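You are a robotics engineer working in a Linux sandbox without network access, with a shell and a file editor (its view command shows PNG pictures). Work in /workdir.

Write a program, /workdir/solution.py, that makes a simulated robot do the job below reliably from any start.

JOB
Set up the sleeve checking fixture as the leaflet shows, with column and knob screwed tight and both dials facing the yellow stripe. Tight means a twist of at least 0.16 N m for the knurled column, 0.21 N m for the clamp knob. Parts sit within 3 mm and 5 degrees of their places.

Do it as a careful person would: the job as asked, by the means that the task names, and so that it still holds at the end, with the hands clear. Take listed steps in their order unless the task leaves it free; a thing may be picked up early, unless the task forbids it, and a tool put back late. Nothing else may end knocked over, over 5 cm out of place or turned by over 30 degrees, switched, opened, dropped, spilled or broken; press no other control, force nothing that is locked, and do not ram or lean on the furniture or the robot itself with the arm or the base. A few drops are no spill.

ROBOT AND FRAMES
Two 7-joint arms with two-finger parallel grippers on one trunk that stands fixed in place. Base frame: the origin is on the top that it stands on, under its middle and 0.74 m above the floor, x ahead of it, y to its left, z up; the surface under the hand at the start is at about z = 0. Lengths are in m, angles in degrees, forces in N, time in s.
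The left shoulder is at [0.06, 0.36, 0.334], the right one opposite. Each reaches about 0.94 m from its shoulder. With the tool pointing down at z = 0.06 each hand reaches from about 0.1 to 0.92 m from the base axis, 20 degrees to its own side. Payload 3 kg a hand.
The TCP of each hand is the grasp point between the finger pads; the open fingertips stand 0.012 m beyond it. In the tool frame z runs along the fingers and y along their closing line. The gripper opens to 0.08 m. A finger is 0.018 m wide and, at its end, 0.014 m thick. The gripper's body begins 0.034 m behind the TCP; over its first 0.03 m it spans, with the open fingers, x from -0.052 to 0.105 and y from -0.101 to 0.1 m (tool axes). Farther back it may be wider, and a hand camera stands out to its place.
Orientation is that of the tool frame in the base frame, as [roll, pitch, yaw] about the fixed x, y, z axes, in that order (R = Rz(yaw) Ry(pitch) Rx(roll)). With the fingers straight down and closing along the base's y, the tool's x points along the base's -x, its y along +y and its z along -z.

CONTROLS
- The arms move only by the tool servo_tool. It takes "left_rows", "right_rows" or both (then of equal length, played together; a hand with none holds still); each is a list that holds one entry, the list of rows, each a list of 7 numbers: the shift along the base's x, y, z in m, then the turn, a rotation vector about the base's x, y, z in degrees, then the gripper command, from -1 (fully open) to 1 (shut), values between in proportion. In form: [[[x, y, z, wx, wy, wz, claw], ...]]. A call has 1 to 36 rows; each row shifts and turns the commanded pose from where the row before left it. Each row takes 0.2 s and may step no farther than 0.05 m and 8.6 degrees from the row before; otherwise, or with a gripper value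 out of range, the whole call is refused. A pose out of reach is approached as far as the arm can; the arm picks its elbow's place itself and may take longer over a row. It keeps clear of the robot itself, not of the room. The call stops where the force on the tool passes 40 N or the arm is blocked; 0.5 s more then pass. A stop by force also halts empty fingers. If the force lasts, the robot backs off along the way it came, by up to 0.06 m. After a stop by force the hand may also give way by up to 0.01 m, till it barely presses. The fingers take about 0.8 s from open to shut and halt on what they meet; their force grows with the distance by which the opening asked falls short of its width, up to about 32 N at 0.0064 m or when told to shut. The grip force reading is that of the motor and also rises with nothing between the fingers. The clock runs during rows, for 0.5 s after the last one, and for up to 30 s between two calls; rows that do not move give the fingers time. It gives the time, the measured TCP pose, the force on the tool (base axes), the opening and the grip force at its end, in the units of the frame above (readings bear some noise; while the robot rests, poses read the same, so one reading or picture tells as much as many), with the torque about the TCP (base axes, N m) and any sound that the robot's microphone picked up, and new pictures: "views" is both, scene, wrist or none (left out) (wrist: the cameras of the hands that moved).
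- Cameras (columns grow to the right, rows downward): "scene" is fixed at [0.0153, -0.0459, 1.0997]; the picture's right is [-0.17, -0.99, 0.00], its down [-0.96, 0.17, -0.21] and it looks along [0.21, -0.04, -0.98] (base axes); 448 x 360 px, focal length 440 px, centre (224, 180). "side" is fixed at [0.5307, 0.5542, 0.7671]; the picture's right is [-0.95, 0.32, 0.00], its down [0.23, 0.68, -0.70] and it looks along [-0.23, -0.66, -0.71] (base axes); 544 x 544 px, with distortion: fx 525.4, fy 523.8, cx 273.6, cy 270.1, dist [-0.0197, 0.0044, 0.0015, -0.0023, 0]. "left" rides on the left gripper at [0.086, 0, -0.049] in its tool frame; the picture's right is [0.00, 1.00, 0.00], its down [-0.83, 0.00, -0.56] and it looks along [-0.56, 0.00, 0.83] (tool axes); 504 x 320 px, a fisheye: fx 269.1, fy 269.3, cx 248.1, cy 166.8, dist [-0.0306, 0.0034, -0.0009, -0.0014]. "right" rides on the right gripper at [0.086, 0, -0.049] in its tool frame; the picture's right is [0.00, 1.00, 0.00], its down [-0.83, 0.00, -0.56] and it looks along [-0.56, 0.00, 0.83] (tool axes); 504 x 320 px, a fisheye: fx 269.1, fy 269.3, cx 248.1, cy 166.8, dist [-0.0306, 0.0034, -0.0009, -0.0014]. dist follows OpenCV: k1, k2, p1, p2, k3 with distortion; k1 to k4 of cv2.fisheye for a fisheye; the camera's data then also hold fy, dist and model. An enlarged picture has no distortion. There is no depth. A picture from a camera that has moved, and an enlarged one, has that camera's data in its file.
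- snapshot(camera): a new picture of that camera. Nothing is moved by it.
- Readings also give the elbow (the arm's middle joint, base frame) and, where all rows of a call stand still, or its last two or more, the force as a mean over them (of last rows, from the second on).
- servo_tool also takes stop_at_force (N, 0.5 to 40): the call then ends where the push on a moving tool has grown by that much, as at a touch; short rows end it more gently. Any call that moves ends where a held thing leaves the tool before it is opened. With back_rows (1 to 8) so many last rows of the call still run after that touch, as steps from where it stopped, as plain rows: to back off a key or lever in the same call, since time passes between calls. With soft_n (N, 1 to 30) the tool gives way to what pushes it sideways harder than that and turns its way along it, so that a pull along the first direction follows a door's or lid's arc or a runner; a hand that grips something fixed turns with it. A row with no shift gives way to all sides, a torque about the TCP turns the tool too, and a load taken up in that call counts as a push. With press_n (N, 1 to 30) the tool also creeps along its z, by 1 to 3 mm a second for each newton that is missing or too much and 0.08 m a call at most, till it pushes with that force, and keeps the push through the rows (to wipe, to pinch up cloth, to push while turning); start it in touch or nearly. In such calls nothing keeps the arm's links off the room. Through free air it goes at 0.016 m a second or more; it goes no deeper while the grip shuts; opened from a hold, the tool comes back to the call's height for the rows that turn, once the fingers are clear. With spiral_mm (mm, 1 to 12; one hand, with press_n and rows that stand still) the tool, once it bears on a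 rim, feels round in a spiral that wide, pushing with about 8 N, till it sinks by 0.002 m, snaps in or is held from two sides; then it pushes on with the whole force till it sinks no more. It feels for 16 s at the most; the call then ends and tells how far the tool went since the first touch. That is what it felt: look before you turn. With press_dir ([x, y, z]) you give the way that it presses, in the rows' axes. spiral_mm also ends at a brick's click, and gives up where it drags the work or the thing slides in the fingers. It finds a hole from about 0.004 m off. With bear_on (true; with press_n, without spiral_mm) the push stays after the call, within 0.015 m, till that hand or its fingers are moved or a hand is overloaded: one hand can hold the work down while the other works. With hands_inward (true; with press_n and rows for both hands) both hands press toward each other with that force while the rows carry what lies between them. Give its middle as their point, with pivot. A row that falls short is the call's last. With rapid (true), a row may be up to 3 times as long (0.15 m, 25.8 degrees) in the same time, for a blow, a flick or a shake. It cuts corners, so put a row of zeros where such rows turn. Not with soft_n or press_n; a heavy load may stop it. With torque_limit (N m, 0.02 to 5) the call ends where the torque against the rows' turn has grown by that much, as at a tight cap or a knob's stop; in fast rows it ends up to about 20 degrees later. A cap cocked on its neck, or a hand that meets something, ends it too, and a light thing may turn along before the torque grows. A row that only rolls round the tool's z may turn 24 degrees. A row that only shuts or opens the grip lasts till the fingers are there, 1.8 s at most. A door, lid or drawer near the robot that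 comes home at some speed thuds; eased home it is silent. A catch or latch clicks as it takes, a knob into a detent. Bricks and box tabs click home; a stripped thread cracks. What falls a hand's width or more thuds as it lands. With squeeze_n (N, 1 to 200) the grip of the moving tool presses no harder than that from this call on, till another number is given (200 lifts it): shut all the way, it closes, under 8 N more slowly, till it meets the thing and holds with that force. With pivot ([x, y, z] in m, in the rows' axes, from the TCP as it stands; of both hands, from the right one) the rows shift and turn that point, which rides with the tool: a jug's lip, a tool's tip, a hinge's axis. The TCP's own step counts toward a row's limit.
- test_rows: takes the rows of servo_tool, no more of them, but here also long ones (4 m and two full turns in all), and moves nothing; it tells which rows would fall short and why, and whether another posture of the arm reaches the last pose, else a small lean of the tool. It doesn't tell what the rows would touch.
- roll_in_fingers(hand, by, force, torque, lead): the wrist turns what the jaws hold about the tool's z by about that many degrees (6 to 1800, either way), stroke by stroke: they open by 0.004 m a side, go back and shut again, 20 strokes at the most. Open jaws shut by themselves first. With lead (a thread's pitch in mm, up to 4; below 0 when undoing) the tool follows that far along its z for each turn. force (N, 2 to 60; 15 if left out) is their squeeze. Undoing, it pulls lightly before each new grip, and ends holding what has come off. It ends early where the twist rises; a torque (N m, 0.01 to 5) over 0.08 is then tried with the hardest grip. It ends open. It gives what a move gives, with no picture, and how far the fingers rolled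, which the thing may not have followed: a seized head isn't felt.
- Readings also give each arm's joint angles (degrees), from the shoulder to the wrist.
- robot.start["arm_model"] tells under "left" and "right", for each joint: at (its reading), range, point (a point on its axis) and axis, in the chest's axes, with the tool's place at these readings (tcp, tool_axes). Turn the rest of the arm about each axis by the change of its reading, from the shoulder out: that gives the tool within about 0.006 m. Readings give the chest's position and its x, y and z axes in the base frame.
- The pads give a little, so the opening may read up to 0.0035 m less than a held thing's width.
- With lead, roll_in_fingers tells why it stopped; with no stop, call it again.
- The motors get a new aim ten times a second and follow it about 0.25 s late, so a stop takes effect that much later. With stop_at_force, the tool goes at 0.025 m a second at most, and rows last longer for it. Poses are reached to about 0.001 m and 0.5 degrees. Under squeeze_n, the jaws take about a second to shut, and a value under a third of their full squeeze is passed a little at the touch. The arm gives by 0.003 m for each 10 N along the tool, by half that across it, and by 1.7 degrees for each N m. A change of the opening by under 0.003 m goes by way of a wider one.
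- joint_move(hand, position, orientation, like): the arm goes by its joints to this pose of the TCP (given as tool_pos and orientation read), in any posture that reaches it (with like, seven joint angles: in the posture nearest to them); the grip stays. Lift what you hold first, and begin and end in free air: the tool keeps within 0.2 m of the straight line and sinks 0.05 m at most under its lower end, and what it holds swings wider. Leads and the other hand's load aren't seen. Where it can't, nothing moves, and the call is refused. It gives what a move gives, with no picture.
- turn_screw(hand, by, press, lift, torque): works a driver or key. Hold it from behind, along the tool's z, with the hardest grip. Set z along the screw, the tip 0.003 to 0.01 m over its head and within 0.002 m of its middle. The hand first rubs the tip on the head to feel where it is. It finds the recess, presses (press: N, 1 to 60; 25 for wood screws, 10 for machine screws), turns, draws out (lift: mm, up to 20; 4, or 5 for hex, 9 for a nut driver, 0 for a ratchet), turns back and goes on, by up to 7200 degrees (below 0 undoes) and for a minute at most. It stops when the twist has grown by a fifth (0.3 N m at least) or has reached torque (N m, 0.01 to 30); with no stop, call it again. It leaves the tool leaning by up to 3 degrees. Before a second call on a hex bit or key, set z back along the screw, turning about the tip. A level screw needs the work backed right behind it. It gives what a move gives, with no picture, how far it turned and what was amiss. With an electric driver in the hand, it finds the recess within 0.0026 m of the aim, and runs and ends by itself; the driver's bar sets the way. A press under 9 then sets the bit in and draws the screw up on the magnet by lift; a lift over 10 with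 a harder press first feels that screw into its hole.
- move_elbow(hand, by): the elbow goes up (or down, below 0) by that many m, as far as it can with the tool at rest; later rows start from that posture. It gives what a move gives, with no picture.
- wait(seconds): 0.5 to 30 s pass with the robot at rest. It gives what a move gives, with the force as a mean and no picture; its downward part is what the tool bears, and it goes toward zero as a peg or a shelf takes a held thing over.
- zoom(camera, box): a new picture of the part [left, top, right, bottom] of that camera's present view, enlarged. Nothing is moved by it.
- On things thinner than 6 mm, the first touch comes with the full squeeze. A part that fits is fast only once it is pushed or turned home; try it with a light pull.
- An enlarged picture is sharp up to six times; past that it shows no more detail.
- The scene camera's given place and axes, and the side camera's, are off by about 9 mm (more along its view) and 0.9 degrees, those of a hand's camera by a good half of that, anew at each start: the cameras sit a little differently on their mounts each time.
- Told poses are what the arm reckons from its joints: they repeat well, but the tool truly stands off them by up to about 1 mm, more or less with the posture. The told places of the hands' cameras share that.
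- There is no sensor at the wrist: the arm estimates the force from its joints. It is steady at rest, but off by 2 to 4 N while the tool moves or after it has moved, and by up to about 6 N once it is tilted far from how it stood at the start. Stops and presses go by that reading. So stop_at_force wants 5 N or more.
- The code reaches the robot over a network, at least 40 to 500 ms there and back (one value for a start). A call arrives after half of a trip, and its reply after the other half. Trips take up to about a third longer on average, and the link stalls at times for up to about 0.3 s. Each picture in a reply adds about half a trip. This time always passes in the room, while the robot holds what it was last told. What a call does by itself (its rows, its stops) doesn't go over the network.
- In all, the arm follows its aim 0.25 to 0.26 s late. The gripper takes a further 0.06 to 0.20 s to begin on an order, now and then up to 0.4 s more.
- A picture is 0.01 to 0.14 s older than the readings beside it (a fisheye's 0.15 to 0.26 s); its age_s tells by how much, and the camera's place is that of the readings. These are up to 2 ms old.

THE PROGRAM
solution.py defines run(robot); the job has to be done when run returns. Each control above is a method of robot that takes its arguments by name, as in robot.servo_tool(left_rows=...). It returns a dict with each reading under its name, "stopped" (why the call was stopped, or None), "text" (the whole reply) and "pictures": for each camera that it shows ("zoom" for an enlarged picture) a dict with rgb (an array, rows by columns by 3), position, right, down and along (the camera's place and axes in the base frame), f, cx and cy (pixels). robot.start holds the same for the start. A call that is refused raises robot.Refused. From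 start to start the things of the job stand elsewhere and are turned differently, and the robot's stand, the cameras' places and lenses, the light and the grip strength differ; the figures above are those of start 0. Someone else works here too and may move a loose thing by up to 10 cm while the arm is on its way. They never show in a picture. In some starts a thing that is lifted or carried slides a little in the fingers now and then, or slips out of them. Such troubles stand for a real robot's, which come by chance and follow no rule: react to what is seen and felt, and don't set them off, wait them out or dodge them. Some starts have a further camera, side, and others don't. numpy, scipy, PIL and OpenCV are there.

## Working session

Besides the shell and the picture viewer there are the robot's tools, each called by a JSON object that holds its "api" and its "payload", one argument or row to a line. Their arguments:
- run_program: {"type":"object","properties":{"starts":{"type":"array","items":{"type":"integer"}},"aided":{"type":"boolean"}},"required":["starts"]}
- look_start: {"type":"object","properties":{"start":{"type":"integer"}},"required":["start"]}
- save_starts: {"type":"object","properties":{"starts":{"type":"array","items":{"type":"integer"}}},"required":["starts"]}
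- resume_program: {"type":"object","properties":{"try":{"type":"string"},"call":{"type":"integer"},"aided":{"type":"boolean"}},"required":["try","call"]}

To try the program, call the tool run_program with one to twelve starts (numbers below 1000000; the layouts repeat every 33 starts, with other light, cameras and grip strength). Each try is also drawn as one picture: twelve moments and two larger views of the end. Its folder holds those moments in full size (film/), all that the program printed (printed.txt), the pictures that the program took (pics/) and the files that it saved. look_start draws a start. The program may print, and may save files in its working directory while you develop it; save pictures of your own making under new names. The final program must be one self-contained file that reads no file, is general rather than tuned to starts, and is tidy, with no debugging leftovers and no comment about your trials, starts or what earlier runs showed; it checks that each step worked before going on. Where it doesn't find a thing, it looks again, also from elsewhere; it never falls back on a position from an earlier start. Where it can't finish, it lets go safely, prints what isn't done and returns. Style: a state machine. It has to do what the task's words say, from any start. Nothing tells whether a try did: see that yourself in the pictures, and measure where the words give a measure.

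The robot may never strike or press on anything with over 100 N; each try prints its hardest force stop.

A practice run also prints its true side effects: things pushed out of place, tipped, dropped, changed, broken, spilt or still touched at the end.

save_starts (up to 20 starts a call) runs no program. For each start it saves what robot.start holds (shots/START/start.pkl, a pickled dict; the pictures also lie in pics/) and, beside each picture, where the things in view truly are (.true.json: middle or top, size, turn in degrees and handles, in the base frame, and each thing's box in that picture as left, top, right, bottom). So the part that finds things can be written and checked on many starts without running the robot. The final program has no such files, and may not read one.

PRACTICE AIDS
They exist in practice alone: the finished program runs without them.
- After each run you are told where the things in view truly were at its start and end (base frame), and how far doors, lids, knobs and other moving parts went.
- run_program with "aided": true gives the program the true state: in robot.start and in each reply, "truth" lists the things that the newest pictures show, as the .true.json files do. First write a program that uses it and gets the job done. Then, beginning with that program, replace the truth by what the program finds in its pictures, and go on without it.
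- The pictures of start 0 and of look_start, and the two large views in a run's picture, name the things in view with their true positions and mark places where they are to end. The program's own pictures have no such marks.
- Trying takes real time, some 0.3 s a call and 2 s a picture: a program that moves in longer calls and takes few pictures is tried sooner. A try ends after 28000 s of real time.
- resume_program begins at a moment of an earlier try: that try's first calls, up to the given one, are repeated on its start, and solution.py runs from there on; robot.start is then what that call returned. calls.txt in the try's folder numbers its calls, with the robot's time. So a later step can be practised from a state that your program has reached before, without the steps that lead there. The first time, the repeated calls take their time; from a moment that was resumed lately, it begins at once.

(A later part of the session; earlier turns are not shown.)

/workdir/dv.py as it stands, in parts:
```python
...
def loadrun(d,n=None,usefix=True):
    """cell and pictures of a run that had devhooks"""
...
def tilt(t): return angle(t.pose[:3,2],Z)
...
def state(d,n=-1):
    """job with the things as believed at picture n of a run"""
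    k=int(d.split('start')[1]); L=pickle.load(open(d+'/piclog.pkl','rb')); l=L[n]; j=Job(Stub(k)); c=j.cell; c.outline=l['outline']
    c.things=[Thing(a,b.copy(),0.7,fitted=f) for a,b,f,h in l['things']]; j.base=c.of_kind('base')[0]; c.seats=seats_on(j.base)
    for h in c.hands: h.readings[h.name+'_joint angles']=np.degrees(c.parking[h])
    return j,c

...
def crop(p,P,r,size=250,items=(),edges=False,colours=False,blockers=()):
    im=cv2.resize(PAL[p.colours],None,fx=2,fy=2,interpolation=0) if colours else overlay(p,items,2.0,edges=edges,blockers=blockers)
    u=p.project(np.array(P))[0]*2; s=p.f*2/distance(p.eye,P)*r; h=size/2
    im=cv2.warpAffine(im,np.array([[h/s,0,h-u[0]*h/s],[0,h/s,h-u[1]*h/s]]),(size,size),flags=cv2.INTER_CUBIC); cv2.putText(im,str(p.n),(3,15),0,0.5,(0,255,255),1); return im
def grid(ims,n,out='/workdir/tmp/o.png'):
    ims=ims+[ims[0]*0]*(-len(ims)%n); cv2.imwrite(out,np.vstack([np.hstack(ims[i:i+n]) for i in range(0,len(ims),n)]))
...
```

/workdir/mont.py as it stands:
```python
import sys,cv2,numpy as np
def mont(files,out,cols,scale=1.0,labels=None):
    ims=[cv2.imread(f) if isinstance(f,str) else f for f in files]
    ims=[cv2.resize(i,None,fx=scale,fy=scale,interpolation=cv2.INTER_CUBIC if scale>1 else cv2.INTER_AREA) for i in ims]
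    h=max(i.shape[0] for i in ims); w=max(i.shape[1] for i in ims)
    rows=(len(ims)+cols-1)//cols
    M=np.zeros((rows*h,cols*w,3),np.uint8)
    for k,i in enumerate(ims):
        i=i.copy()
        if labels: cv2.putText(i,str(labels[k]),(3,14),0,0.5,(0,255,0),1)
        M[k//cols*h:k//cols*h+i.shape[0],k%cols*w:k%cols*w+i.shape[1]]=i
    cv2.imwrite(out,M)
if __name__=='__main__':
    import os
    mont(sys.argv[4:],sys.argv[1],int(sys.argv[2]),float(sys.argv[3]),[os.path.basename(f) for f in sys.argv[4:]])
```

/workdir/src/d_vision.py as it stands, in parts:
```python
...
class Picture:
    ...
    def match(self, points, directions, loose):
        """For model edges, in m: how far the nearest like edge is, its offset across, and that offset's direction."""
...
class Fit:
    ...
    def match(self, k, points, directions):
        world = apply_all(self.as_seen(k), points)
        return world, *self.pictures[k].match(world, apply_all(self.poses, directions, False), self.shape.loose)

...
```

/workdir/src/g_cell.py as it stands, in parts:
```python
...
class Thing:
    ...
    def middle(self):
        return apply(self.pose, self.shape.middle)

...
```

```bash
cd /workdir && cat src/bb_parts.py; cat src/g_cell.py
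```

```text
# ---------------------------------------------------------------- the things of the job, in mm

BASE_TOP = 22
BASE_HOLES = {"rest": [(-28, 0), (14, 24.25), (14, -24.25)], "centre": (0, 0), "pillar": (0, -76), "stud": (0, 76)}
LABEL = (-53.7, -42.3), (-60.3, 60.3)
YELLOW_PATCHES = [box((-56, -40), (-63, 63), (21, 23)), box((-60, -56), (-107, 107), (0, 22))]
PIN_BLOCK_TOP = 19
PIN_BLOCK_HOLES = [("pillar", 5, 50, 13), ("spigot", 5, -50, 22), ("bush", 68, 40, 13), ("bush", 68, -40, 13),
                   ("button", -55, 62, 10), ("button", -55, 0, 10), ("button", -55, -62, 10)]
BUSH_SPACING = 26.5
DIAL_CENTRE = 64
LEAFLET_PANEL = 80.3
LEAFLET_SLOPE = pose((-96 * MM, 0, 3 * MM), turn(Y, -60))


def rectangle(xs, ys, z):
    return [(xs[0], ys[0], z), (xs[1], ys[0], z), (xs[1], ys[1], z), (xs[0], ys[1], z)]


def base_shape():
    """The stripe is on the -x side."""
    shape = Shape().block((-57.7, 50.3), (-105, 105), (0, BASE_TOP), crease=0.1)
    shape.solids += [box((-57.7, 50.3), (-128, 128), (0, 6)), cylinder(5, (0, 36), BASE_HOLES["stud"])]
    shape.solids += [cylinder(5, (0, 11), (x, y)) for x in (-42, 34) for y in (-118, 118)]
    for hole in (*BASE_HOLES["rest"], BASE_HOLES["centre"], BASE_HOLES["pillar"]):
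        shape.circle(7.4, (*hole, BASE_TOP)).bore(5.3, hole)
    return shape.outline(rectangle(*LABEL, BASE_TOP)).done()


def base_lines():
    """The long straight edges of the base's body, flange, stripe and label."""
    shape = Shape().block((-57.7, 50.3), (-105, 105), (0, BASE_TOP)).block((-57.7, 50.3), (-127, 127), (0, 6))
    for z in (7, 20):
        shape.line((-58, -105, z), (-58, 105, z), -X, -X)
    return shape.outline(rectangle(*LABEL, BASE_TOP)).done()


def pin_block_shape():
    shape = Shape(3).block((-92, 92), (-95, 95), (0, PIN_BLOCK_TOP), crease=0.2)
    for kind, x, y, ring in PIN_BLOCK_HOLES:
        radius = 7.3 if kind == "bush" else 5.7
        shape.circle(ring, (x, y, PIN_BLOCK_TOP)).circle(radius, (x, y, PIN_BLOCK_TOP)).bore(radius, (x, y))
    return shape.done()


def parts_board_shape():
    shape = Shape(3).block((-122, 122), (-120, 120), (0, 8), crease=0.2).block((71, 103), (-75, 75), (8, 48))
    for y in (75, -45):
        shape.block((-112, -72), (y - 5, y + 5), (8, 18))
    for x, y, z, radius in ((3, 0, 8, 31), (-2, 85, 8, 16), (10, -85.5, 8, 20), (-44, -85.5, 8, 16),
                            (87, 42, 48, 4.5), (87, -42, 48, 4.5)):
        shape.circle(radius, (x, y, z))
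    return shape.done()


def leaflet_shape():
    """A sheet that leans away from the robot, with its grid of panels."""
    sheet = Shape(5).outline(rectangle((0, 297), (-210, 210), 0)).outline(rectangle((7.5, 269), (-200, 200), 0))
    for x in (95, 183):
        sheet.line((x, -200, 0), (x, 200, 0))
    for y in LEAFLET_PANEL * np.array([-1.5, -0.5, 0.5, 1.5]):
        sheet.line((95, y, 0), (269, y, 0))
    shape = Shape()
    for edges in sheet.edge_list:
        shape.add_edges(LEAFLET_SLOPE, edges[:, :3] / MM, edges[:, 3:6], Z, Z, 1.0)
    shape.solids = [box((0, 302), (-214, 214), (-150, 3)).moved(LEAFLET_SLOPE), box((-97, 97), (-210, 210), (0, 4))]
    return shape.done()


def bridge_shape():
    shape = Shape().block((-14, 14), (-92, 92), (0, 12), "blue", crease=0.3)
    for y, radius in ((76, 5.5), (BUSH_SPACING, 7.1)):
        for side, (z, normal) in itertools.product((-1, 1), ((0, -Z), (12, Z))):
            shape.circle(radius, (0, side * y, z), normal=normal)
    return shape.done()


def dial_shape():
    """The stem runs up the z axis from the tip, and the face looks along -x."""
    shape = Shape(1.5, range(2, 37, 2))
    shape.lathe([(1, 0), (2, 1), (2, 13), (4, 14), (4, 37), (6.5, 37), (6.5, 43)],
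                [(2, 0, 13), (4, 13, 37), (6.5, 37, 44)])
    shape.lathe([(3.5, 85), (3.5, 91.5), (0, 92)], [(3.5, 84, 92)])
    return shape.lathe([(0, -9, "shiny"), (19.5, -9), (20.5, -8), (20.5, 3), (22, 3, "dark"), (22, 9, "dark"),
                        (19.3, 9, "light"), (0, 9)], [(20.5, -9, 9), (22, 3, 9)],
                       pose(Z * DIAL_CENTRE * MM, turn(Y, -90)), 0.3).done()


def knob_shape():
    """Little but the hole in its underside tells which way up it is."""
    shape = Shape(1.5, blank=[5 * heading(degrees) + 19.3 * Z for degrees in range(0, 360, 20)])
    shape.circle(5, (0, 0, 0), 4, -Z)
    return shape.lathe([(5, 0, "red"), (15, 0, "red"), (17, 1.3, "red"), (17, 16.3, "red"), (14, 19.3), (0, 19.3)],
                       [(16.5, 0, 19)]).done()


def turned(profile, solids, spacing=1.5):
    return Shape(spacing).lathe(profile, solids).done()


BASE_LINES = base_lines()
SHAPES = {
    "base": base_shape(), "pin block": pin_block_shape(), "parts board": parts_board_shape(),
    "leaflet": leaflet_shape(), "bridge": bridge_shape(), "dial": dial_shape(), "knob": knob_shape(),
    "button": turned([(0, 0), (3.8, 0), (5, 1.2), (5, 13), (7, 13, "brass"), (7, 23.2), (6.2, 24, "brass"), (0, 24)],
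                     [(5, 0, 24), (7, 13, 24)], 1.0),
    "spigot": turned([(0, 0), (3.8, 0), (5, 1.2), (5, 13, "orange"), (18.8, 13, "orange"), (18.8, 32),
                      (16.8, 34, "orange"), (0, 34)], [(5, 0, 34), (18.6, 13, 34)]),
    "column": turned([(5, 0, "dark"), (13, 0, "dark"), (13, 58, "dark"), (5, 58), (5, 88), (4, 89, "grey"), (0, 89)],
                     [(13, 0, 58), (5, 58, 89)]),
    "pillar": turned([(0, 0), (5, 0), (5, 13), (10, 13), (10, 71, "grey"), (4.9, 71), (4.9, 85), (3.1, 88, "grey"),
                      (0, 88)], [(5, 0, 13), (10, 13, 71), (4.9, 71, 88)]),
    "sleeve": turned([(19, 0), (28, 0), (28, 18.5, "green"), (28, 24), (28, 30, "grey"), (25, 30), (25, 24.6, "grey"),
                      (19.2, 17.7), (19, 0)], [(28, 0, 30)]),
    "washer": turned([(5.3, 0), (13, 0), (13, 7.4), (12.4, 8, "grey"), (5.6, 8), (5.3, 0)], [(13, 0, 8)], 1.2),
    "bush": turned([(4.3, 0, "brass"), (6.8, 0, "brass"), (6.8, 11, "brass"), (10, 11, "brass"), (10, 19.4),
                    (9.4, 20, "brass"), (5.2, 20), (4.3, 19), (4.3, 0)], [(6.8, 0, 20), (10, 11, 20)], 1.0),
}


# ---------------------------------------------------------------- the work cell

TABLE = box((-300, 1200), (-1000, 1000), (-100, 0))
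CAMERA_POLE = [cylinder(55, (0, 110), (-10, 0)), box((-70, 60), (-35, 35), (60, 110)),
               cylinder(30, (0, 1100), (-15, 0))]
CLUTTER = box((-300, 1200), (-1000, 1000), (-100, 105))
UNEXPLORED = [box((0, 310), (-1000, 1000), (-400, 0)).moved(pose(0.53 * X) @ LEAFLET_SLOPE),
              box((660, 1200), (-1000, 1000), (0, 1200))]


@dataclass(eq=False)
class Thing:
    kind: str
    pose: np.ndarray
    score: float = 0.0
    fitted: bool = False
    mishaps: int = 0
    shifts: int = 0

    @property
    def shape(self):
        return SHAPES[self.kind]

    @property
    def middle(self):
        return apply(self.pose, self.shape.middle)

    @property
    def credit(self):
        """How surely it is there: how clearly it was seen, less a little for each time that it foiled the hand."""
        return 1.0 if self.fitted else self.score - 0.05 * self.mishaps

    @property
    def doubtful(self):
        return self.credit < FAIR_FIT

    def solids(self):
        return self.shape.placed(self.pose)


@dataclass(eq=False)
class Seat:
    """A part's place on the base, in mm: how deep it goes onto what receives it, and how far it may fall home."""
    kind: str
    place: tuple
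    receiver: str
    depth: float
    drop: float = 0.0
    twist: float = 0.0
    pose: np.ndarray | None = None
    filled_by: Thing | None = None
    tries: int = 0

    def height_of(self, thing):
        """How far above its home a part is that has entered this seat; infinite if it hasn't."""
        off = thing.middle - apply(self.pose, thing.shape.middle)
        entered = (thing.kind == self.kind and np.linalg.norm(off[:2]) < 4 * MM and -3 < off[2] / MM < self.depth
                   and lean(thing.pose) < 8 and (thing.pose[2, 2] > 0 or self.kind in ("bridge", "washer")))
        return off[2] if entered else np.inf


def seats_on(base):
    """The seats in the leaflet's order."""
    stud, bushes = BASE_HOLES["stud"], (BUSH_SPACING, -BUSH_SPACING)
    seats = [*(Seat("button", (*hole, 9), "base", 13, 7.5) for hole in BASE_HOLES["rest"]),
             Seat("spigot", (*BASE_HOLES["centre"], 9), "base", 13, 4.5),
             Seat("column", (*stud, 22), "base", 14, twist=0.16),
             Seat("pillar", (*BASE_HOLES["pillar"], 9), "base", 13, 1.5),
             Seat("sleeve", (0, 0, 33), "spigot", 10, 3),
             Seat("bridge", (0, 0, 80), "column", 31, 3),
             Seat("washer", (*stud, 92), "column", 19, 9),
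             Seat("knob", (*stud, 100), "column", 11, twist=0.21),
             *(Seat("bush", (0, y, 81), "bridge", 11, 4.5) for y in bushes),
             *(Seat("dial", (0, y, 64), "bush", 37, 9) for y in bushes)]
    for seat in seats:
        seat.pose = base.pose @ pose(MM * np.array(seat.place))
    return seats


class Cell:
    """Both arms and all that is known of the table. One arm works while the other is parked."""

    def __init__(self, robot):
        readings = dict(robot.start)
        self.hands = [Hand(name, robot, readings) for name in ("left", "right")]
        self.things, self.seats, self.outline = [], [], None
        self.fixed = [TABLE, *CAMERA_POLE, *self.hands[0].stand, *self.hands[1].stand]
        for hand in self.hands:
            hand.other_stand = self.other(hand).stand
        self.parking = {hand: self.parking_posture(hand) for hand in self.hands}

    @staticmethod
    def parking_posture(hand):
        foot = hand.arm.points[0] * [1, 1, 0]
        outward = 25 * np.sign(foot[1])
        tool = pose(foot + 0.33 * heading(outward) + 0.45 * Z, turn(Z, outward) @ TOOL_DOWN)
        q, strain = hand.arm.postures(tool[None])
        return q[0, strain.argmin()]

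    def other(self, hand):
        return self.hands[hand is self.hands[0]]

    def of_kind(self, *kinds):
        return [thing for thing in self.things if thing.kind in kinds]

    def loose_parts(self):
        return [thing for thing in self.things if thing.shape.loose and not thing.fitted]

    def open_seats(self, kind):
        return [seat for seat in self.seats if seat.kind == kind and seat.filled_by is None]

    def forget(self, thing):
        self.things = [other for other in self.things if other is not thing]

    def on_table(self, point, margin=5 * MM):
        return cv2.pointPolygonTest(self.outline, (float(point[0]), float(point[1])), True) > margin

    def solids(self, but=()):
        """The things on the table and the robot's fixed parts."""
        held = [hand.held for hand in self.hands]
        return self.fixed + [solid for thing in self.things if thing not in but and thing not in held
                             for solid in thing.solids()]

    def bounds(self):
        """The room behind the leaflet is out of bounds."""
        for leaflet in self.of_kind("leaflet"):
            return [box(((leaflet.pose[0, 3] + 0.105) / MM, 1200), (-1000, 1000), (0, 1200))]
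        return UNEXPLORED

    def obstacles(self, hand, but=()):
        """All that this hand must keep off once the other one is parked."""
        other = self.other(hand)
        parked = self.parking[other]
        tool = other.arm.chain(parked[None])[2][0]
        return (self.solids(but) + self.bounds() + other.arm.links(parked)
                + [solid.moved(tool) for solid in PALM + fingers(FULL_OPENING)])

    def is_parked(self, hand):
        return np.abs(hand.posture - self.parking[hand]).max() < 0.2

    def park(self, hand):
        if not self.is_parked(hand):
            self.go(hand, self.parking[hand], self.solids() + self.bounds() + self.other(hand).solids())

    def travel(self, hand, q):
        self.park(self.other(hand))
        self.go(hand, q, self.obstacles(hand))

    @staticmethod
    def go(hand, q, obstacles):
        route = Wayfinder(hand, hand.posture, q, obstacles + [CLUTTER], hand.carried_balls()).route()
        if route is None:
            raise Setback(f"no free way for the {hand.name} arm")
        hand.follow(route)

    def picture(self, hand, target, radius):
        picture = hand.picture(target, radius, [solid for each in self.hands for solid in each.solids()])
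        self.explain(picture)
        return picture

    def explain(self, picture, base_too=False):
        for board in self.of_kind("pin block", "parts board"):
            picture.claim(board.shape, board.pose)
        for base in self.of_kind("base") if base_too else ():
            picture.claim(BASE_LINES, base.pose)

    def viewpoints(self, hand, target, span, elevations, apart_from, subject):
        """Postures from which this hand sees the target, each with its cost."""
        choices = list(itertools.product(range(0, 360, 30), elevations))
        tools = np.array([hand.viewing_pose(target, span, yaw, elevation) for yaw, elevation in choices])
        eyes = (tools @ hand.mount)[:, :3, 3]
        costs = np.array([2.5 * elevations.index(elevation) for _, elevation in choices])
        costs += 40 * np.maximum(0, 0.08 - tools[:, 0, 3])
        for picture in apart_from:
            costs += [0.3 * max(0.0, 40 - angle(eye - target, picture.eye - target)) for eye in eyes]
        obstacles = self.obstacles(hand, but=[subject])
        spots = target + 0.012 * np.array([X, Y, -X, -Y]) + 0.004 * Z
        for solid in obstacles:
            costs += 3 * (solid.hides(spots, eyes[:, None]) & (solid.gap(spots) > 0)).sum(axis=1)
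        q, strain = hand.arm.postures(tools)
        costs = costs[:, None] + strain + 0.6 * np.abs(q - hand.posture).max(axis=2) + 1.5 * self.is_parked(hand)
        q, costs = q.reshape(-1, 7), costs.ravel()
        costs[clearance(obstacles + [CLUTTER], *hand.arm.balls(q, HAND_BALLS)) < TRAVEL_MARGIN] = np.inf
        best = costs.reshape(strain.shape).argmin(axis=1) + strain.shape[1] * np.arange(len(tools))
        return [(costs[k], hand, q[k]) for k in best if np.isfinite(costs[k])]

    def look(self, target, radius, span=0.28, elevations=(80, 62), apart_from=(), subject=None, hands=None):
        """A picture of the target from the best free viewpoint; the first elevations are preferred."""
        hands = hands or [hand for hand in self.hands if distance(target, hand.arm.points[0]) < 1.0]
        views = []
        for extra in (0, 1, 2):
            views += [(cost + 2 * extra, hand, q) for each in hands for cost, hand, q in
                      self.viewpoints(each, target, span + 0.08 * extra, elevations, apart_from, subject)]
            views.sort(key=lambda view: view[0])
            if views and views[0][0] < 6 + 2 * extra:
                break
        for _, hand, q in views[:6]:
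            try:
                self.travel(hand, q)
            except Setback:
                continue
            if hand.held is None and hand.asked_opening < 0.9 * FULL_OPENING:
                hand.set_opening(FULL_OPENING)
            return self.picture(hand, target, radius)
        return None

    def rise(self):
        """Takes both hands straight up, then back from the table's far edge, and parks them."""
        for hand in self.hands:
            hand.slide(shifted(hand.tool, Z * max(0.0, 0.36 - hand.tool[2, 3])))
            hand.slide(shifted(hand.tool, X * min(0.0, 0.5 - hand.tool[0, 3])))
        for hand in sorted(self.hands, key=lambda each: distance(each.posture, self.parking[each])):
            self.park(hand)
```

```bash
cd /workdir && cat dv.py; cat tmp/m1.py; cat tmp/f3.py; sed -n 1,20p runs/051_start357/log.txt | grep large | cut -c1-300; grep large runs/051_start357/log.txt
```

```text
# offline helpers
import glob,json,os,sys,pickle,time
exec(''.join(open(f).read() for f in sorted(glob.glob('/workdir/src/*.py'))))
from mont import mont
log=print
def TRUTH(t): return ''
def CLOCK(j): return ''
def loadpic(f,cal=None,blockers=()):
    c=json.load(open(f[:-3]+'json')); c['rgb']=cv2.imread(f)[...,::-1].copy()
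    if cal is None: cal=Calibration()
    if isinstance(cal,np.ndarray): cal=Calibration(cal)
    return Picture(c,cal,blockers)
def overlay(pic,items,scale=1.0,edges=False,blockers=(),text=None):
    im=cv2.resize(pic.rgb[...,::-1].copy(),None,fx=scale,fy=scale,interpolation=cv2.INTER_CUBIC)
    if edges:
        for u,cl in zip(pic.edges,pic.claimed[1:]):
            x,y=np.rint((u+0.5)*scale-0.5).astype(int)
            if 0<=x<im.shape[1] and 0<=y<im.shape[0]: im[y,x]=(0,0,255) if cl else (255,255,0)
    for shape,T in items:
        f=Fit(shape,[T],[pic],blockers); p,d,w=f.edges_in(0,5000); W,away,_,_=f.match(0,p,d); u=pic.project(W)[0][0]
        for ui,wi,ri in zip(u,w[0],away[0]):
            x,y=np.rint((ui+0.5)*scale-0.5).astype(int)
            if wi>0: cv2.rectangle(im,(x,y),(x+(scale>1.4),y+(scale>1.4)),(0,255,0) if ri<0.3*MM+f.pixel_size(0)[0,0] else (255,0,255),-1)
    if text: cv2.putText(im,text,(3,32),0,0.5,(0,255,255),1)
    return im
PAL=np.array([(60,110,160),(200,200,200),(40,40,40),(0,220,220),(0,120,255),(0,0,200),(255,60,0),(0,200,0),(255,0,255)],np.uint8)
class Stub:
    def __init__(s,k): s.start=pickle.load(open(f'/workdir/shots/{k%33}/start.pkl','rb'))
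def loadrun(d,n=None,usefix=True):
    """cell and pictures of a run that had devhooks"""
    k=int(d.split('start')[1]); c=Cell(Stub(k)); L=pickle.load(open(d+'/piclog.pkl','rb')); fs=sorted(glob.glob(d+'/pics/*zoom.png'),key=lambda f:int(os.path.basename(f).split('_')[0])); pics=[]
    H={h.name:h for h in c.hands}
    for i,(f,l) in enumerate(zip(fs,L)):
        if usefix: H[l['hand']].calibration.mount_fix=l['fix']; H[l['hand']].calibration.offset=l.get('offset',np.zeros(3))
        if n is not None and (i>=n if isinstance(n,int) else i not in n): continue
        c.hands[0].readings.update(l['readings']); p=loadpic(f,H[l['hand']].calibration,[s for h in c.hands for s in h.solids()]); p.hand=l['hand']; p.n=i; p.target=l['target']; p.tool=H[l['hand']].tool; pics.append(p)
    for h in c.hands:
        own=[loadpic0(f) for f,l in zip(fs[:21],L) if l['hand']==h.name]
        if own: h.calibration.learn_wood(own)
    return c,pics
class loadpic0:
    def __init__(s,f): s.rgb=cv2.imread(f)[...,::-1]
NAMES={'rest button':'button','centring spigot':'spigot','guide pillar':'pillar','master sleeve':'sleeve','gauge bridge':'bridge','thick washer':'washer','stem bush':'bush','dial gauge':'dial','knurled column':'column','clamp knob':'knob','fixture leaflet':'leaflet','gauge parts board':'parts board','pin block':'pin block'}
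def truth(k):
    S={}
    for f in glob.glob(f'/workdir/shots/{k%33}/pics/*.true.json'):
        for t in json.load(open(f))['things']: S[(t['name'],tuple(t['centre']))]=dict(t,kind=NAMES[t['name']])
    return list(S.values())

def tilt(t): return angle(t.pose[:3,2],Z)
def report(c,k):
    tr=truth(k); bad=0
    for t in tr:
        if t['kind'] not in COUNTS: continue
        m=[(distance(x.middle,t['centre']),x) for x in c.of_kind(t['kind'])]
        d,x=min(m,key=lambda v:v[0]) if m else (9,None)
        if d>0.004 or abs(tilt(x)-t['tilt'])>6 and abs(180-tilt(x)-t['tilt'])>6 or (tilt(x)>150 and t['kind'] not in('bridge','washer')): print('   ',t['kind'],t['centre'],t['tilt'],'MISSING' if d>0.03 else f'err {((x.middle-t["centre"])*1e3).round(1)} tilt {tilt(x):.0f}')
    for x in c.things:
        if x.kind in COUNTS and not any(t['kind']==x.kind and distance(x.middle,t['centre'])<0.03 for t in tr): print('    FALSE',x.kind,x.middle.round(3),round(x.score,2))

def state(d,n=-1):
    """job with the things as believed at picture n of a run"""
    k=int(d.split('start')[1]); L=pickle.load(open(d+'/piclog.pkl','rb')); l=L[n]; j=Job(Stub(k)); c=j.cell; c.outline=l['outline']
    c.things=[Thing(a,b.copy(),0.7,fitted=f) for a,b,f,h in l['things']]; j.base=c.of_kind('base')[0]; c.seats=seats_on(j.base)
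    for h in c.hands: h.readings[h.name+'_joint angles']=np.degrees(c.parking[h])
    return j,c

def show(d,ns,kind,T,out='/workdir/tmp/o.png',scale=1.0,refine=True,cols=True):
    c,pics=loadrun(d,ns); j,cc=state(d,ns[0]); bl=[s for t in cc.things if distance(t.middle,apply(T,SHAPES[kind].middle))>0.012 for s in t.solids()]
    for p in pics: cc.explain(p)
    f=Fit(SHAPES[kind],shaken(T,SHAPES[kind]),pics,bl,samples=300)
    if refine: f.refine(2,1,.5)
    f.keep(1); print(kind,'edge',f.edge_scores(),'colour',f.colour_scores().round(2),f.middles(f.poses)[0].round(4),'tilt',round(angle(f.poses[0][:3,2],Z)))
    ims=[overlay(p,[(SHAPES[kind],f.as_seen(k)[0])],scale,edges=not cols,blockers=bl) for k,p in enumerate(pics)]
    rows=[np.hstack(ims)]+([np.hstack([cv2.resize(PAL[p.colours],None,fx=scale,fy=scale,interpolation=0) for p in pics])] if cols else [])
    cv2.imwrite(out,np.vstack(rows)); return f,pics

def surveyed(d):
    k=int(d.split('start')[1]); things,outline=pickle.load(open(d+'/things.pkl','rb')); j=Job(Stub(k)); c=j.cell; c.outline=outline
    c.things=[Thing(a,b,0.7) for a,b in things]; j.base=c.of_kind('base')[0]; c.seats=seats_on(j.base)
    for h in c.hands: h.readings[h.name+'_joint angles']=np.degrees(c.parking[h])
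    return j,c

def calibrated(d,ns):
    """pictures with the final calibration, and the surveyed cell"""
    cc,pics=loadrun(d,ns); L=pickle.load(open(d+'/piclog.pkl','rb'))
    for h in cc.hands:
        l=[l for l in L if l['hand']==h.name][-1]; h.calibration.mount_fix=l['fix']; h.calibration.offset=l['offset']
    j,c=surveyed(d)
    for p in pics: c.explain(p)
    return c,pics
def crop(p,P,r,size=250,items=(),edges=False,colours=False,blockers=()):
    im=cv2.resize(PAL[p.colours],None,fx=2,fy=2,interpolation=0) if colours else overlay(p,items,2.0,edges=edges,blockers=blockers)
    u=p.project(np.array(P))[0]*2; s=p.f*2/distance(p.eye,P)*r; h=size/2
    im=cv2.warpAffine(im,np.array([[h/s,0,h-u[0]*h/s],[0,h/s,h-u[1]*h/s]]),(size,size),flags=cv2.INTER_CUBIC); cv2.putText(im,str(p.n),(3,15),0,0.5,(0,255,255),1); return im
def grid(ims,n,out='/workdir/tmp/o.png'):
    ims=ims+[ims[0]*0]*(-len(ims)%n); cv2.imwrite(out,np.vstack([np.hstack(ims[i:i+n]) for i in range(0,len(ims),n)]))
def seeing(pics,P): return [p for p in pics if p.inside(p.project(np.array(P))[0],10)]

def topview(c,P,r=0.16,size=330,extra=(),text=''):
    t=np.linspace(r,-r,size); G=np.stack(np.meshgrid(P[0]+t,P[1]+t,indexing='ij'),-1); im=np.zeros((size,size,3),np.uint8)+np.uint8([60,110,160]); H=np.zeros((size,size))
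    def px(W): return np.column_stack([(r-(W[:,1]-P[1]))/(2*r)*size,(r-(W[:,0]-P[0]))/(2*r)*size]).astype(np.int32)
    items=[(s,(200,200,200)) for s in c.fixed[1:]]+[(s,{'base':(60,60,60),'leaflet':(200,230,230),'pin block':(170,170,170),'parts board':(150,150,150)}.get(x.kind,(0,160,0) if x.fitted else (0,220,255))) for x in c.things for s in x.solids()]
    for s,col in sorted(items,key=lambda v:v[0].skin(1)[:,2].max()):
        W=s.skin(max(s.half.max()/6,0.003)); W=W[W[:,2]>-0.002]
        if len(W)>2: h=cv2.convexHull(px(W)); cv2.fillPoly(im,[h],col); cv2.polylines(im,[h],True,(0,0,0))
    for s in extra: cv2.polylines(im,[cv2.convexHull(px(s.skin(0.01)))],True,(255,0,255))
    cv2.circle(im,(size//2,size//2),3,(0,0,255),-1); cv2.putText(im,text,(3,15),0,0.5,(255,0,0),2); return im
def built(j,c,upto):
    """fills the seats before the first one of this kind with the nearest parts"""
    for s in c.seats:
        if s.kind==upto: break
        m=[t for t in c.loose_parts() if t.kind==s.kind]
        t=m[0] if m else Thing(s.kind,s.pose)
        if not m: c.things.append(t)
        t.pose=s.pose; t.fitted=True; s.filled_by=t
def why(c,t):
    src=taking_site(c,t); room=[f for f in GRIPS[t.kind] if src.has_room(f).any()]
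    reach=[(f,h) for f in room for h in c.hands if np.isfinite(src.reach(h,f,c.obstacles(h,but=[t]))).any()]
    ok=sorted({(round(f[0].width*1e3),f[0].tilt,h.name[0]) for f,h in reach if any(np.isfinite(src.best_way(g,src.reach(h,f,None))[0]) for g in f)})
    return f"room {sorted({(round(f[0].width*1e3),f[0].tilt) for f in room})} reach {len(reach)} ok {ok}"
from dv import *
d=sys.argv[1]; ns=[int(a) for a in sys.argv[2:]]
c,pics=loadrun(d,ns)
for p in pics: print(p.n,p.hand,np.round(p.target,3),p.eye.round(3))
ims=[np.vstack([cv2.resize(p.rgb[...,::-1],(320,320)),cv2.resize(PAL[p.colours],(320,320),interpolation=0)]) for p in pics]
cv2.imwrite('tmp/o.png',np.hstack(ims))
from dv import *
def redo(d,kind,ns,prev):
    c,pics=loadrun(d,ns); j,cc=state(d,ns[0]); L=pickle.load(open(d+'/piclog.pkl','rb'))
    for p in pics: cc.explain(p,True)
    S=SHAPES[kind]; m=pics[0].target
    th=Thing(kind,pose(m,prev)@pose(-S.middle))
    g=[*shaken(th.pose,S,6),th.pose@flipped(kind)]
    for p in pics: g+=guesses_from(p,th,cc)
    T,s=best_fit(kind,g,pics,cc.solids(),250)
    tr=min((t for t in L[ns[-1]]['truth'] if NAMES.get(t['name'])==kind),key=lambda t:distance(t['centre'],m))
    print(kind,ns,round(s,2),((apply(T,S.middle)-tr['centre'])*1e3).round(1),'tilt',round(angle(T[:3,2],Z)),'true',tr['tilt'])
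for ns in ([143,144],[152,153],[156,157],[172,173],[188,189],[199,200]): redo('runs/049_start219','knob',ns,np.eye(3))
for ns in ([133,134],[135,136],[138,139],[141,142],[143,144],[148,149],[163,165],[167,168],[174,175],[126,127]): redo('runs/049_start211','bridge',ns,turn(Z,-79+90)@turn(Y,40))
large [('base', [0.3397, 0.0205, 0.0]), ('parts board', [0.3454, -0.2742, -0.0]), ('pin block', [0.3176, 0.304, 0.0]), ('leaflet', [0.5936, 0.0304, -0.0])]
```

```bash
cd /workdir && export PYTHONPATH=.:$PYTHONPATH OMP_NUM_THREADS=1 OPENBLAS_NUM_THREADS=1 && cat > tmp/g1.py <<'E'
from dv import *
d='runs/051_start357'; ns=[126,127]
c,pics=loadrun(d,ns); j,cc=state(d,126)
for t in cc.things: print(t.kind,t.middle.round(3),round(tilt(t)),t.fitted)
ims=[crop(p,[0.4716,-0.164,0.02],0.07,400) for p in pics]
grid(ims,2)
E
python3 tmp/g1.py; grep -n "washer" runs/051_start357/log.txt | head -8 | cut -c1-200
```

```text
base [0.336 0.02  0.011] 0 False
parts board [ 0.345 -0.274  0.024] 0 False
pin block [0.318 0.304 0.01 ] 0 False
leaflet [0.572 0.032 0.132] 0 False
bridge [ 0.218 -0.306  0.013] 5 False
knob [ 0.269 -0.451  0.01 ] 0 False
washer [ 0.479 -0.422  0.004] 0 False
bush [0.52  0.318 0.01 ] 0 False
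bush [0.158 0.444 0.01 ] 0 False
dial [ 0.171 -0.225  0.009] 90 False
dial [0.421 0.124 0.015] 101 False
button [0.312 0.02  0.021] 0 True
button [0.354 0.045 0.021] 0 True
button [ 0.354 -0.004  0.021] 0 True
spigot [0.34  0.02  0.026] 0 True
column [0.34  0.096 0.067] 0 True
pillar [ 0.34  -0.056  0.053] 0 True
18: candidate washer 0.76 [ 0.479 -0.422  0.004] | truth err [ 0.2  1.1 -0.4] tilt 0 yaw 25.0
19:  examine washer 0.73 [ 0.479 -0.422  0.004] -> [ 0.4792 -0.4222  0.004 ] tilt 0 [41, 42] [41, 42] False | truth err [ 0.2  0.8 -0. ] tilt 0 yaw 25.0
```

View /workdir/tmp/o.png

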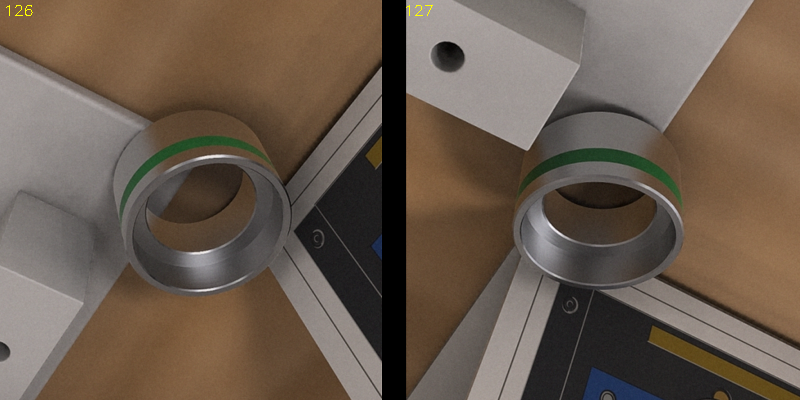

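```bash
cd /workdir && grep -n "_FIT\b.*=" src/*.py | head -4; python3 - <<'E'
import re,glob
rows=[]
for f in sorted(glob.glob('runs/04[0-9]_*/log.txt')+glob.glob('runs/05*/log.txt')+glob.glob('runs/03[5-9]_*/log.txt')):
    for l in open(f):
        m=re.match(r'\s+examine (\w+) ([\d.]+) .*\] True( \| truth err \[(.*?)\])?',l)
        if m and float(m[2])>=0.45:
            rows.append((float(m[2]),m[1],f.split('/')[1],m[4] and ' '.join(m[4].split())))
for r in sorted(rows,reverse=True)[:50]: print(r)
E
```

```text
src/d_vision.py:181:FAINT_FIT, GOOD_FIT, FAIR_FIT, CLEAR_FIT = 0.3, 0.4, 0.48, 0.6
(0.83, 'button', '048_start227', '-0. 0.4 0.6')
(0.81, 'button', '048_start198', '-0.2 0.2 0.5')
(0.78, 'button', '048_start227', '-0.1 0.6 0.7')
(0.78, 'button', '040_start136', None)
(0.76, 'button', '035_start97', '-0.5 -0.3 0.2')
(0.75, 'button', '040_start136', None)
(0.75, 'bush', '040_start153', None)
(0.74, 'column', '040_start153', None)
(0.69, 'column', '040_start153', None)
(0.69, 'button', '040_start136', None)
(0.67, 'button', '040_start136', None)
(0.66, 'dial', '048_start200', '-11.6 6.6 -6.9')
(0.65, 'column', '040_start153', None)
(0.64, 'sleeve', '051_start357', '0.5 -0.2 -1.')
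(0.64, 'sleeve', '051_start331', '1.3 -0. 0.2')
(0.64, 'sleeve', '051_start331', '1.2 0.4 -0.')
(0.64, 'sleeve', '051_start331', '1.1 0.3 -0.')
(0.64, 'bush', '051_start356', '0.8 -0.8 -0.1')
(0.63, 'column', '040_start153', None)
(0.62, 'sleeve', '051_start357', '0.6 -0.3 -0.8')
(0.62, 'sleeve', '051_start357', '0.6 -0.2 -0.7')
(0.61, 'sleeve', '051_start331', '1.3 0.1 -0.1')
(0.61, 'sleeve', '051_start331', '0.9 0.1 -0.1')
(0.6, 'sleeve', '051_start331', '1.1 -0.1 0.1')
(0.58, 'column', '040_start153', None)
(0.56, 'pillar', '051_start360', '-0. 0.2 -0.7')
(0.55, 'pillar', '051_start360', '-0. -0.4 -0.7')
(0.55, 'button', '040_start136', None)
(0.54, 'button', '048_start218', '-116.1 160.2 -11.4')
(0.53, 'button', '040_start136', None)
(0.52, 'button', '049_start207', '1. 0.9 -0.6')
(0.52, 'button', '040_start136', None)
(0.52, 'button', '040_start136', None)
(0.51, 'washer', '048_start244', '-357.8 -320. 29.6')
(0.51, 'button', '049_start207', '1. 0.6 -0.5')
(0.51, 'button', '049_start207', '0.6 0.8 -0.4')
(0.51, 'button', '048_start218', '-96.3 102.7 -20.8')
(0.5, 'column', '040_start153', None)
(0.5, 'button', '040_start136', None)
(0.49, 'pillar', '048_start216', '-70. -236. -3.4')
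(0.49, 'pillar', '041_start169', None)
(0.49, 'column', '040_start153', None)
(0.49, 'button', '049_start207', '0.8 0.5 -0.1')
(0.49, 'button', '041_start174', None)
(0.49, 'button', '040_start136', None)
(0.48, 'button', '040_start153', None)
(0.47, 'button', '041_start174', None)
(0.47, 'button', '040_start153', None)
(0.47, 'button', '040_start136', None)
(0.46, 'pillar', '041_start169', None)
```

```bash
cd /workdir && export PYTHONPATH=.:$PYTHONPATH OMP_NUM_THREADS=1 OPENBLAS_NUM_THREADS=1 && grep -n "pillar" runs/051_start360/log.txt | grep -v "candidate" | sed -n 1,60p | cut -c1-190 | tail -32
```

```text
268:  examine pillar 0.11 [ 0.246 -0.27   0.003] -> [ 0.2527 -0.2713  0.0091] tilt 107 [194, 195] [194, 195] False | truth err [-188.3 -320.3   -0.9] tilt 90 yaw -94.0
270:  examine pillar 0.05 [ 0.053 -0.046  0.039] -> [ 0.055  -0.0376  0.0335] tilt 10 [197, 198] [197, 198] False | truth err [-386.   -86.6   23.5] tilt 90 yaw -94.0
272:  examine pillar 0.11 [0.191 0.136 0.03 ] -> [0.2185 0.1413 0.0575] tilt 152 [199, 200] [199, 200] False | truth err [-222.5   92.3   47.5] tilt 90 yaw -94.0
274:  examine pillar 0.37 [ 0.107 -0.187  0.049] -> [ 0.1027 -0.1853  0.0393] tilt 178 [202, 203, 204, 205] [203, 204] False | truth err [-338.3 -234.3   29.3] tilt 90 yaw -94.0
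276:  examine pillar 0.08 [0.205 0.301 0.035] -> [0.2325 0.2933 0.0611] tilt 6 [209, 210] [209, 210] False | truth err [-208.5  244.3   51.1] tilt 90 yaw -94.0
279:  examine pillar 0.37 [ 0.11  -0.174  0.059] -> [ 0.103  -0.1839  0.0422] tilt 179 [213, 214, 215, 216] [215, 216] False | truth err [-338.  -232.9   32.2] tilt 90 yaw -94.0
281:  examine pillar 0.16 [ 0.228 -0.262  0.019] -> [ 0.2548 -0.272   0.0178] tilt 59 [217, 218] [217, 218] False | truth err [-186.2 -321.     7.8] tilt 90 yaw -94.0
283:  examine pillar 0.21 [ 0.07  -0.263  0.052] -> [ 0.0658 -0.2651  0.0394] tilt 156 [219, 220] [219, 220] False | truth err [-375.2 -314.1   29.4] tilt 90 yaw -94.0
285:  examine pillar 0.16 [0.149 0.659 0.041] -> [0.1371 0.6507 0.0381] tilt 66 [225, 226] [225, 226] False | truth err [-303.9  601.7   28.1] tilt 90 yaw -94.0
288:  examine pillar 0.13 [0.186 0.656 0.041] -> [0.1836 0.6998 0.0523] tilt 3 [227, 228] [227, 228] False | truth err [-257.4  650.8   42.3] tilt 90 yaw -94.0
294:  examine pillar 0.09 [-0.003  0.66   0.038] -> [-0.0094  0.6589  0.0294] tilt 150 [229, 230] [229, 230] False | truth err [-450.4  609.9   19.4] tilt 90 yaw -94.0
296:  examine pillar 0.14 [-0.031  0.667  0.025] -> [-0.0299  0.6657  0.0273] tilt 105 [231, 232] [231, 232] False | truth err [-470.9  616.7   17.3] tilt 90 yaw -94.0
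328:CHOOSE pillar t=1904 real=1796 cpu=311
329:EXAMINE pillar t=1904 real=1796 cpu=311
330:  examine pillar 0.62 [0.437 0.05  0.01 ] -> [0.4408 0.0485 0.0093] tilt 90 [236, 237] [236, 237] False | truth err [-0.2 -0.5 -0.7] tilt 90 yaw -94.0
331:PLAN pillar t=1917 real=1807 cpu=314
332:TAKE pillar t=1917 real=1821 cpu=321
334:    shift pillar [ 0.1 -0.1  0. ] 0.56 238
336:CARRY pillar t=1942 real=1831 cpu=321
337:    hold pillar [ 0.   0.  -0.5] [ 0.  -0.1 -0.1] 0.67 239 19.4 tilt 89.8 | truth err [-0.1 -0.2 -0.2] tilt 90 yaw -60.0
338:SET_DOWN pillar t=1946 real=1834 cpu=322
339:CHOOSE pillar t=1959 real=1841 cpu=322
340:EXAMINE pillar t=1959 real=1841 cpu=322
341:  examine pillar 0.49 [0.38  0.56  0.009] -> [0.3858 0.5453 0.0066] tilt 95 [240, 241] [240, 241] False | truth err [-1.2 -2.7 -3.4] tilt 90 yaw -61.0
343:  examine pillar 0.64 [0.37  0.545 0.044] -> [0.3824 0.5461 0.0097] tilt 90 [243, 244] [243, 244] False | truth err [-4.6 -1.9 -0.3] tilt 90 yaw -61.0
344:CHOOSE pillar t=1984 real=1857 cpu=326
345:EXAMINE pillar t=1984 real=1857 cpu=326
346:  examine pillar 0.64 [0.382 0.546 0.01 ] -> [0.3823 0.5458 0.0099] tilt 90 [245, 246] [245, 246] False | truth err [-4.7 -2.2 -0.1] tilt 90 yaw -61.0
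347:PLAN pillar t=1994 real=1863 cpu=328
348:TAKE pillar t=1994 real=1865 cpu=330
350:    shift pillar [0.3 0.4 0.6] 0.4 247
352:CARRY pillar t=2018 real=1873 cpu=330
```

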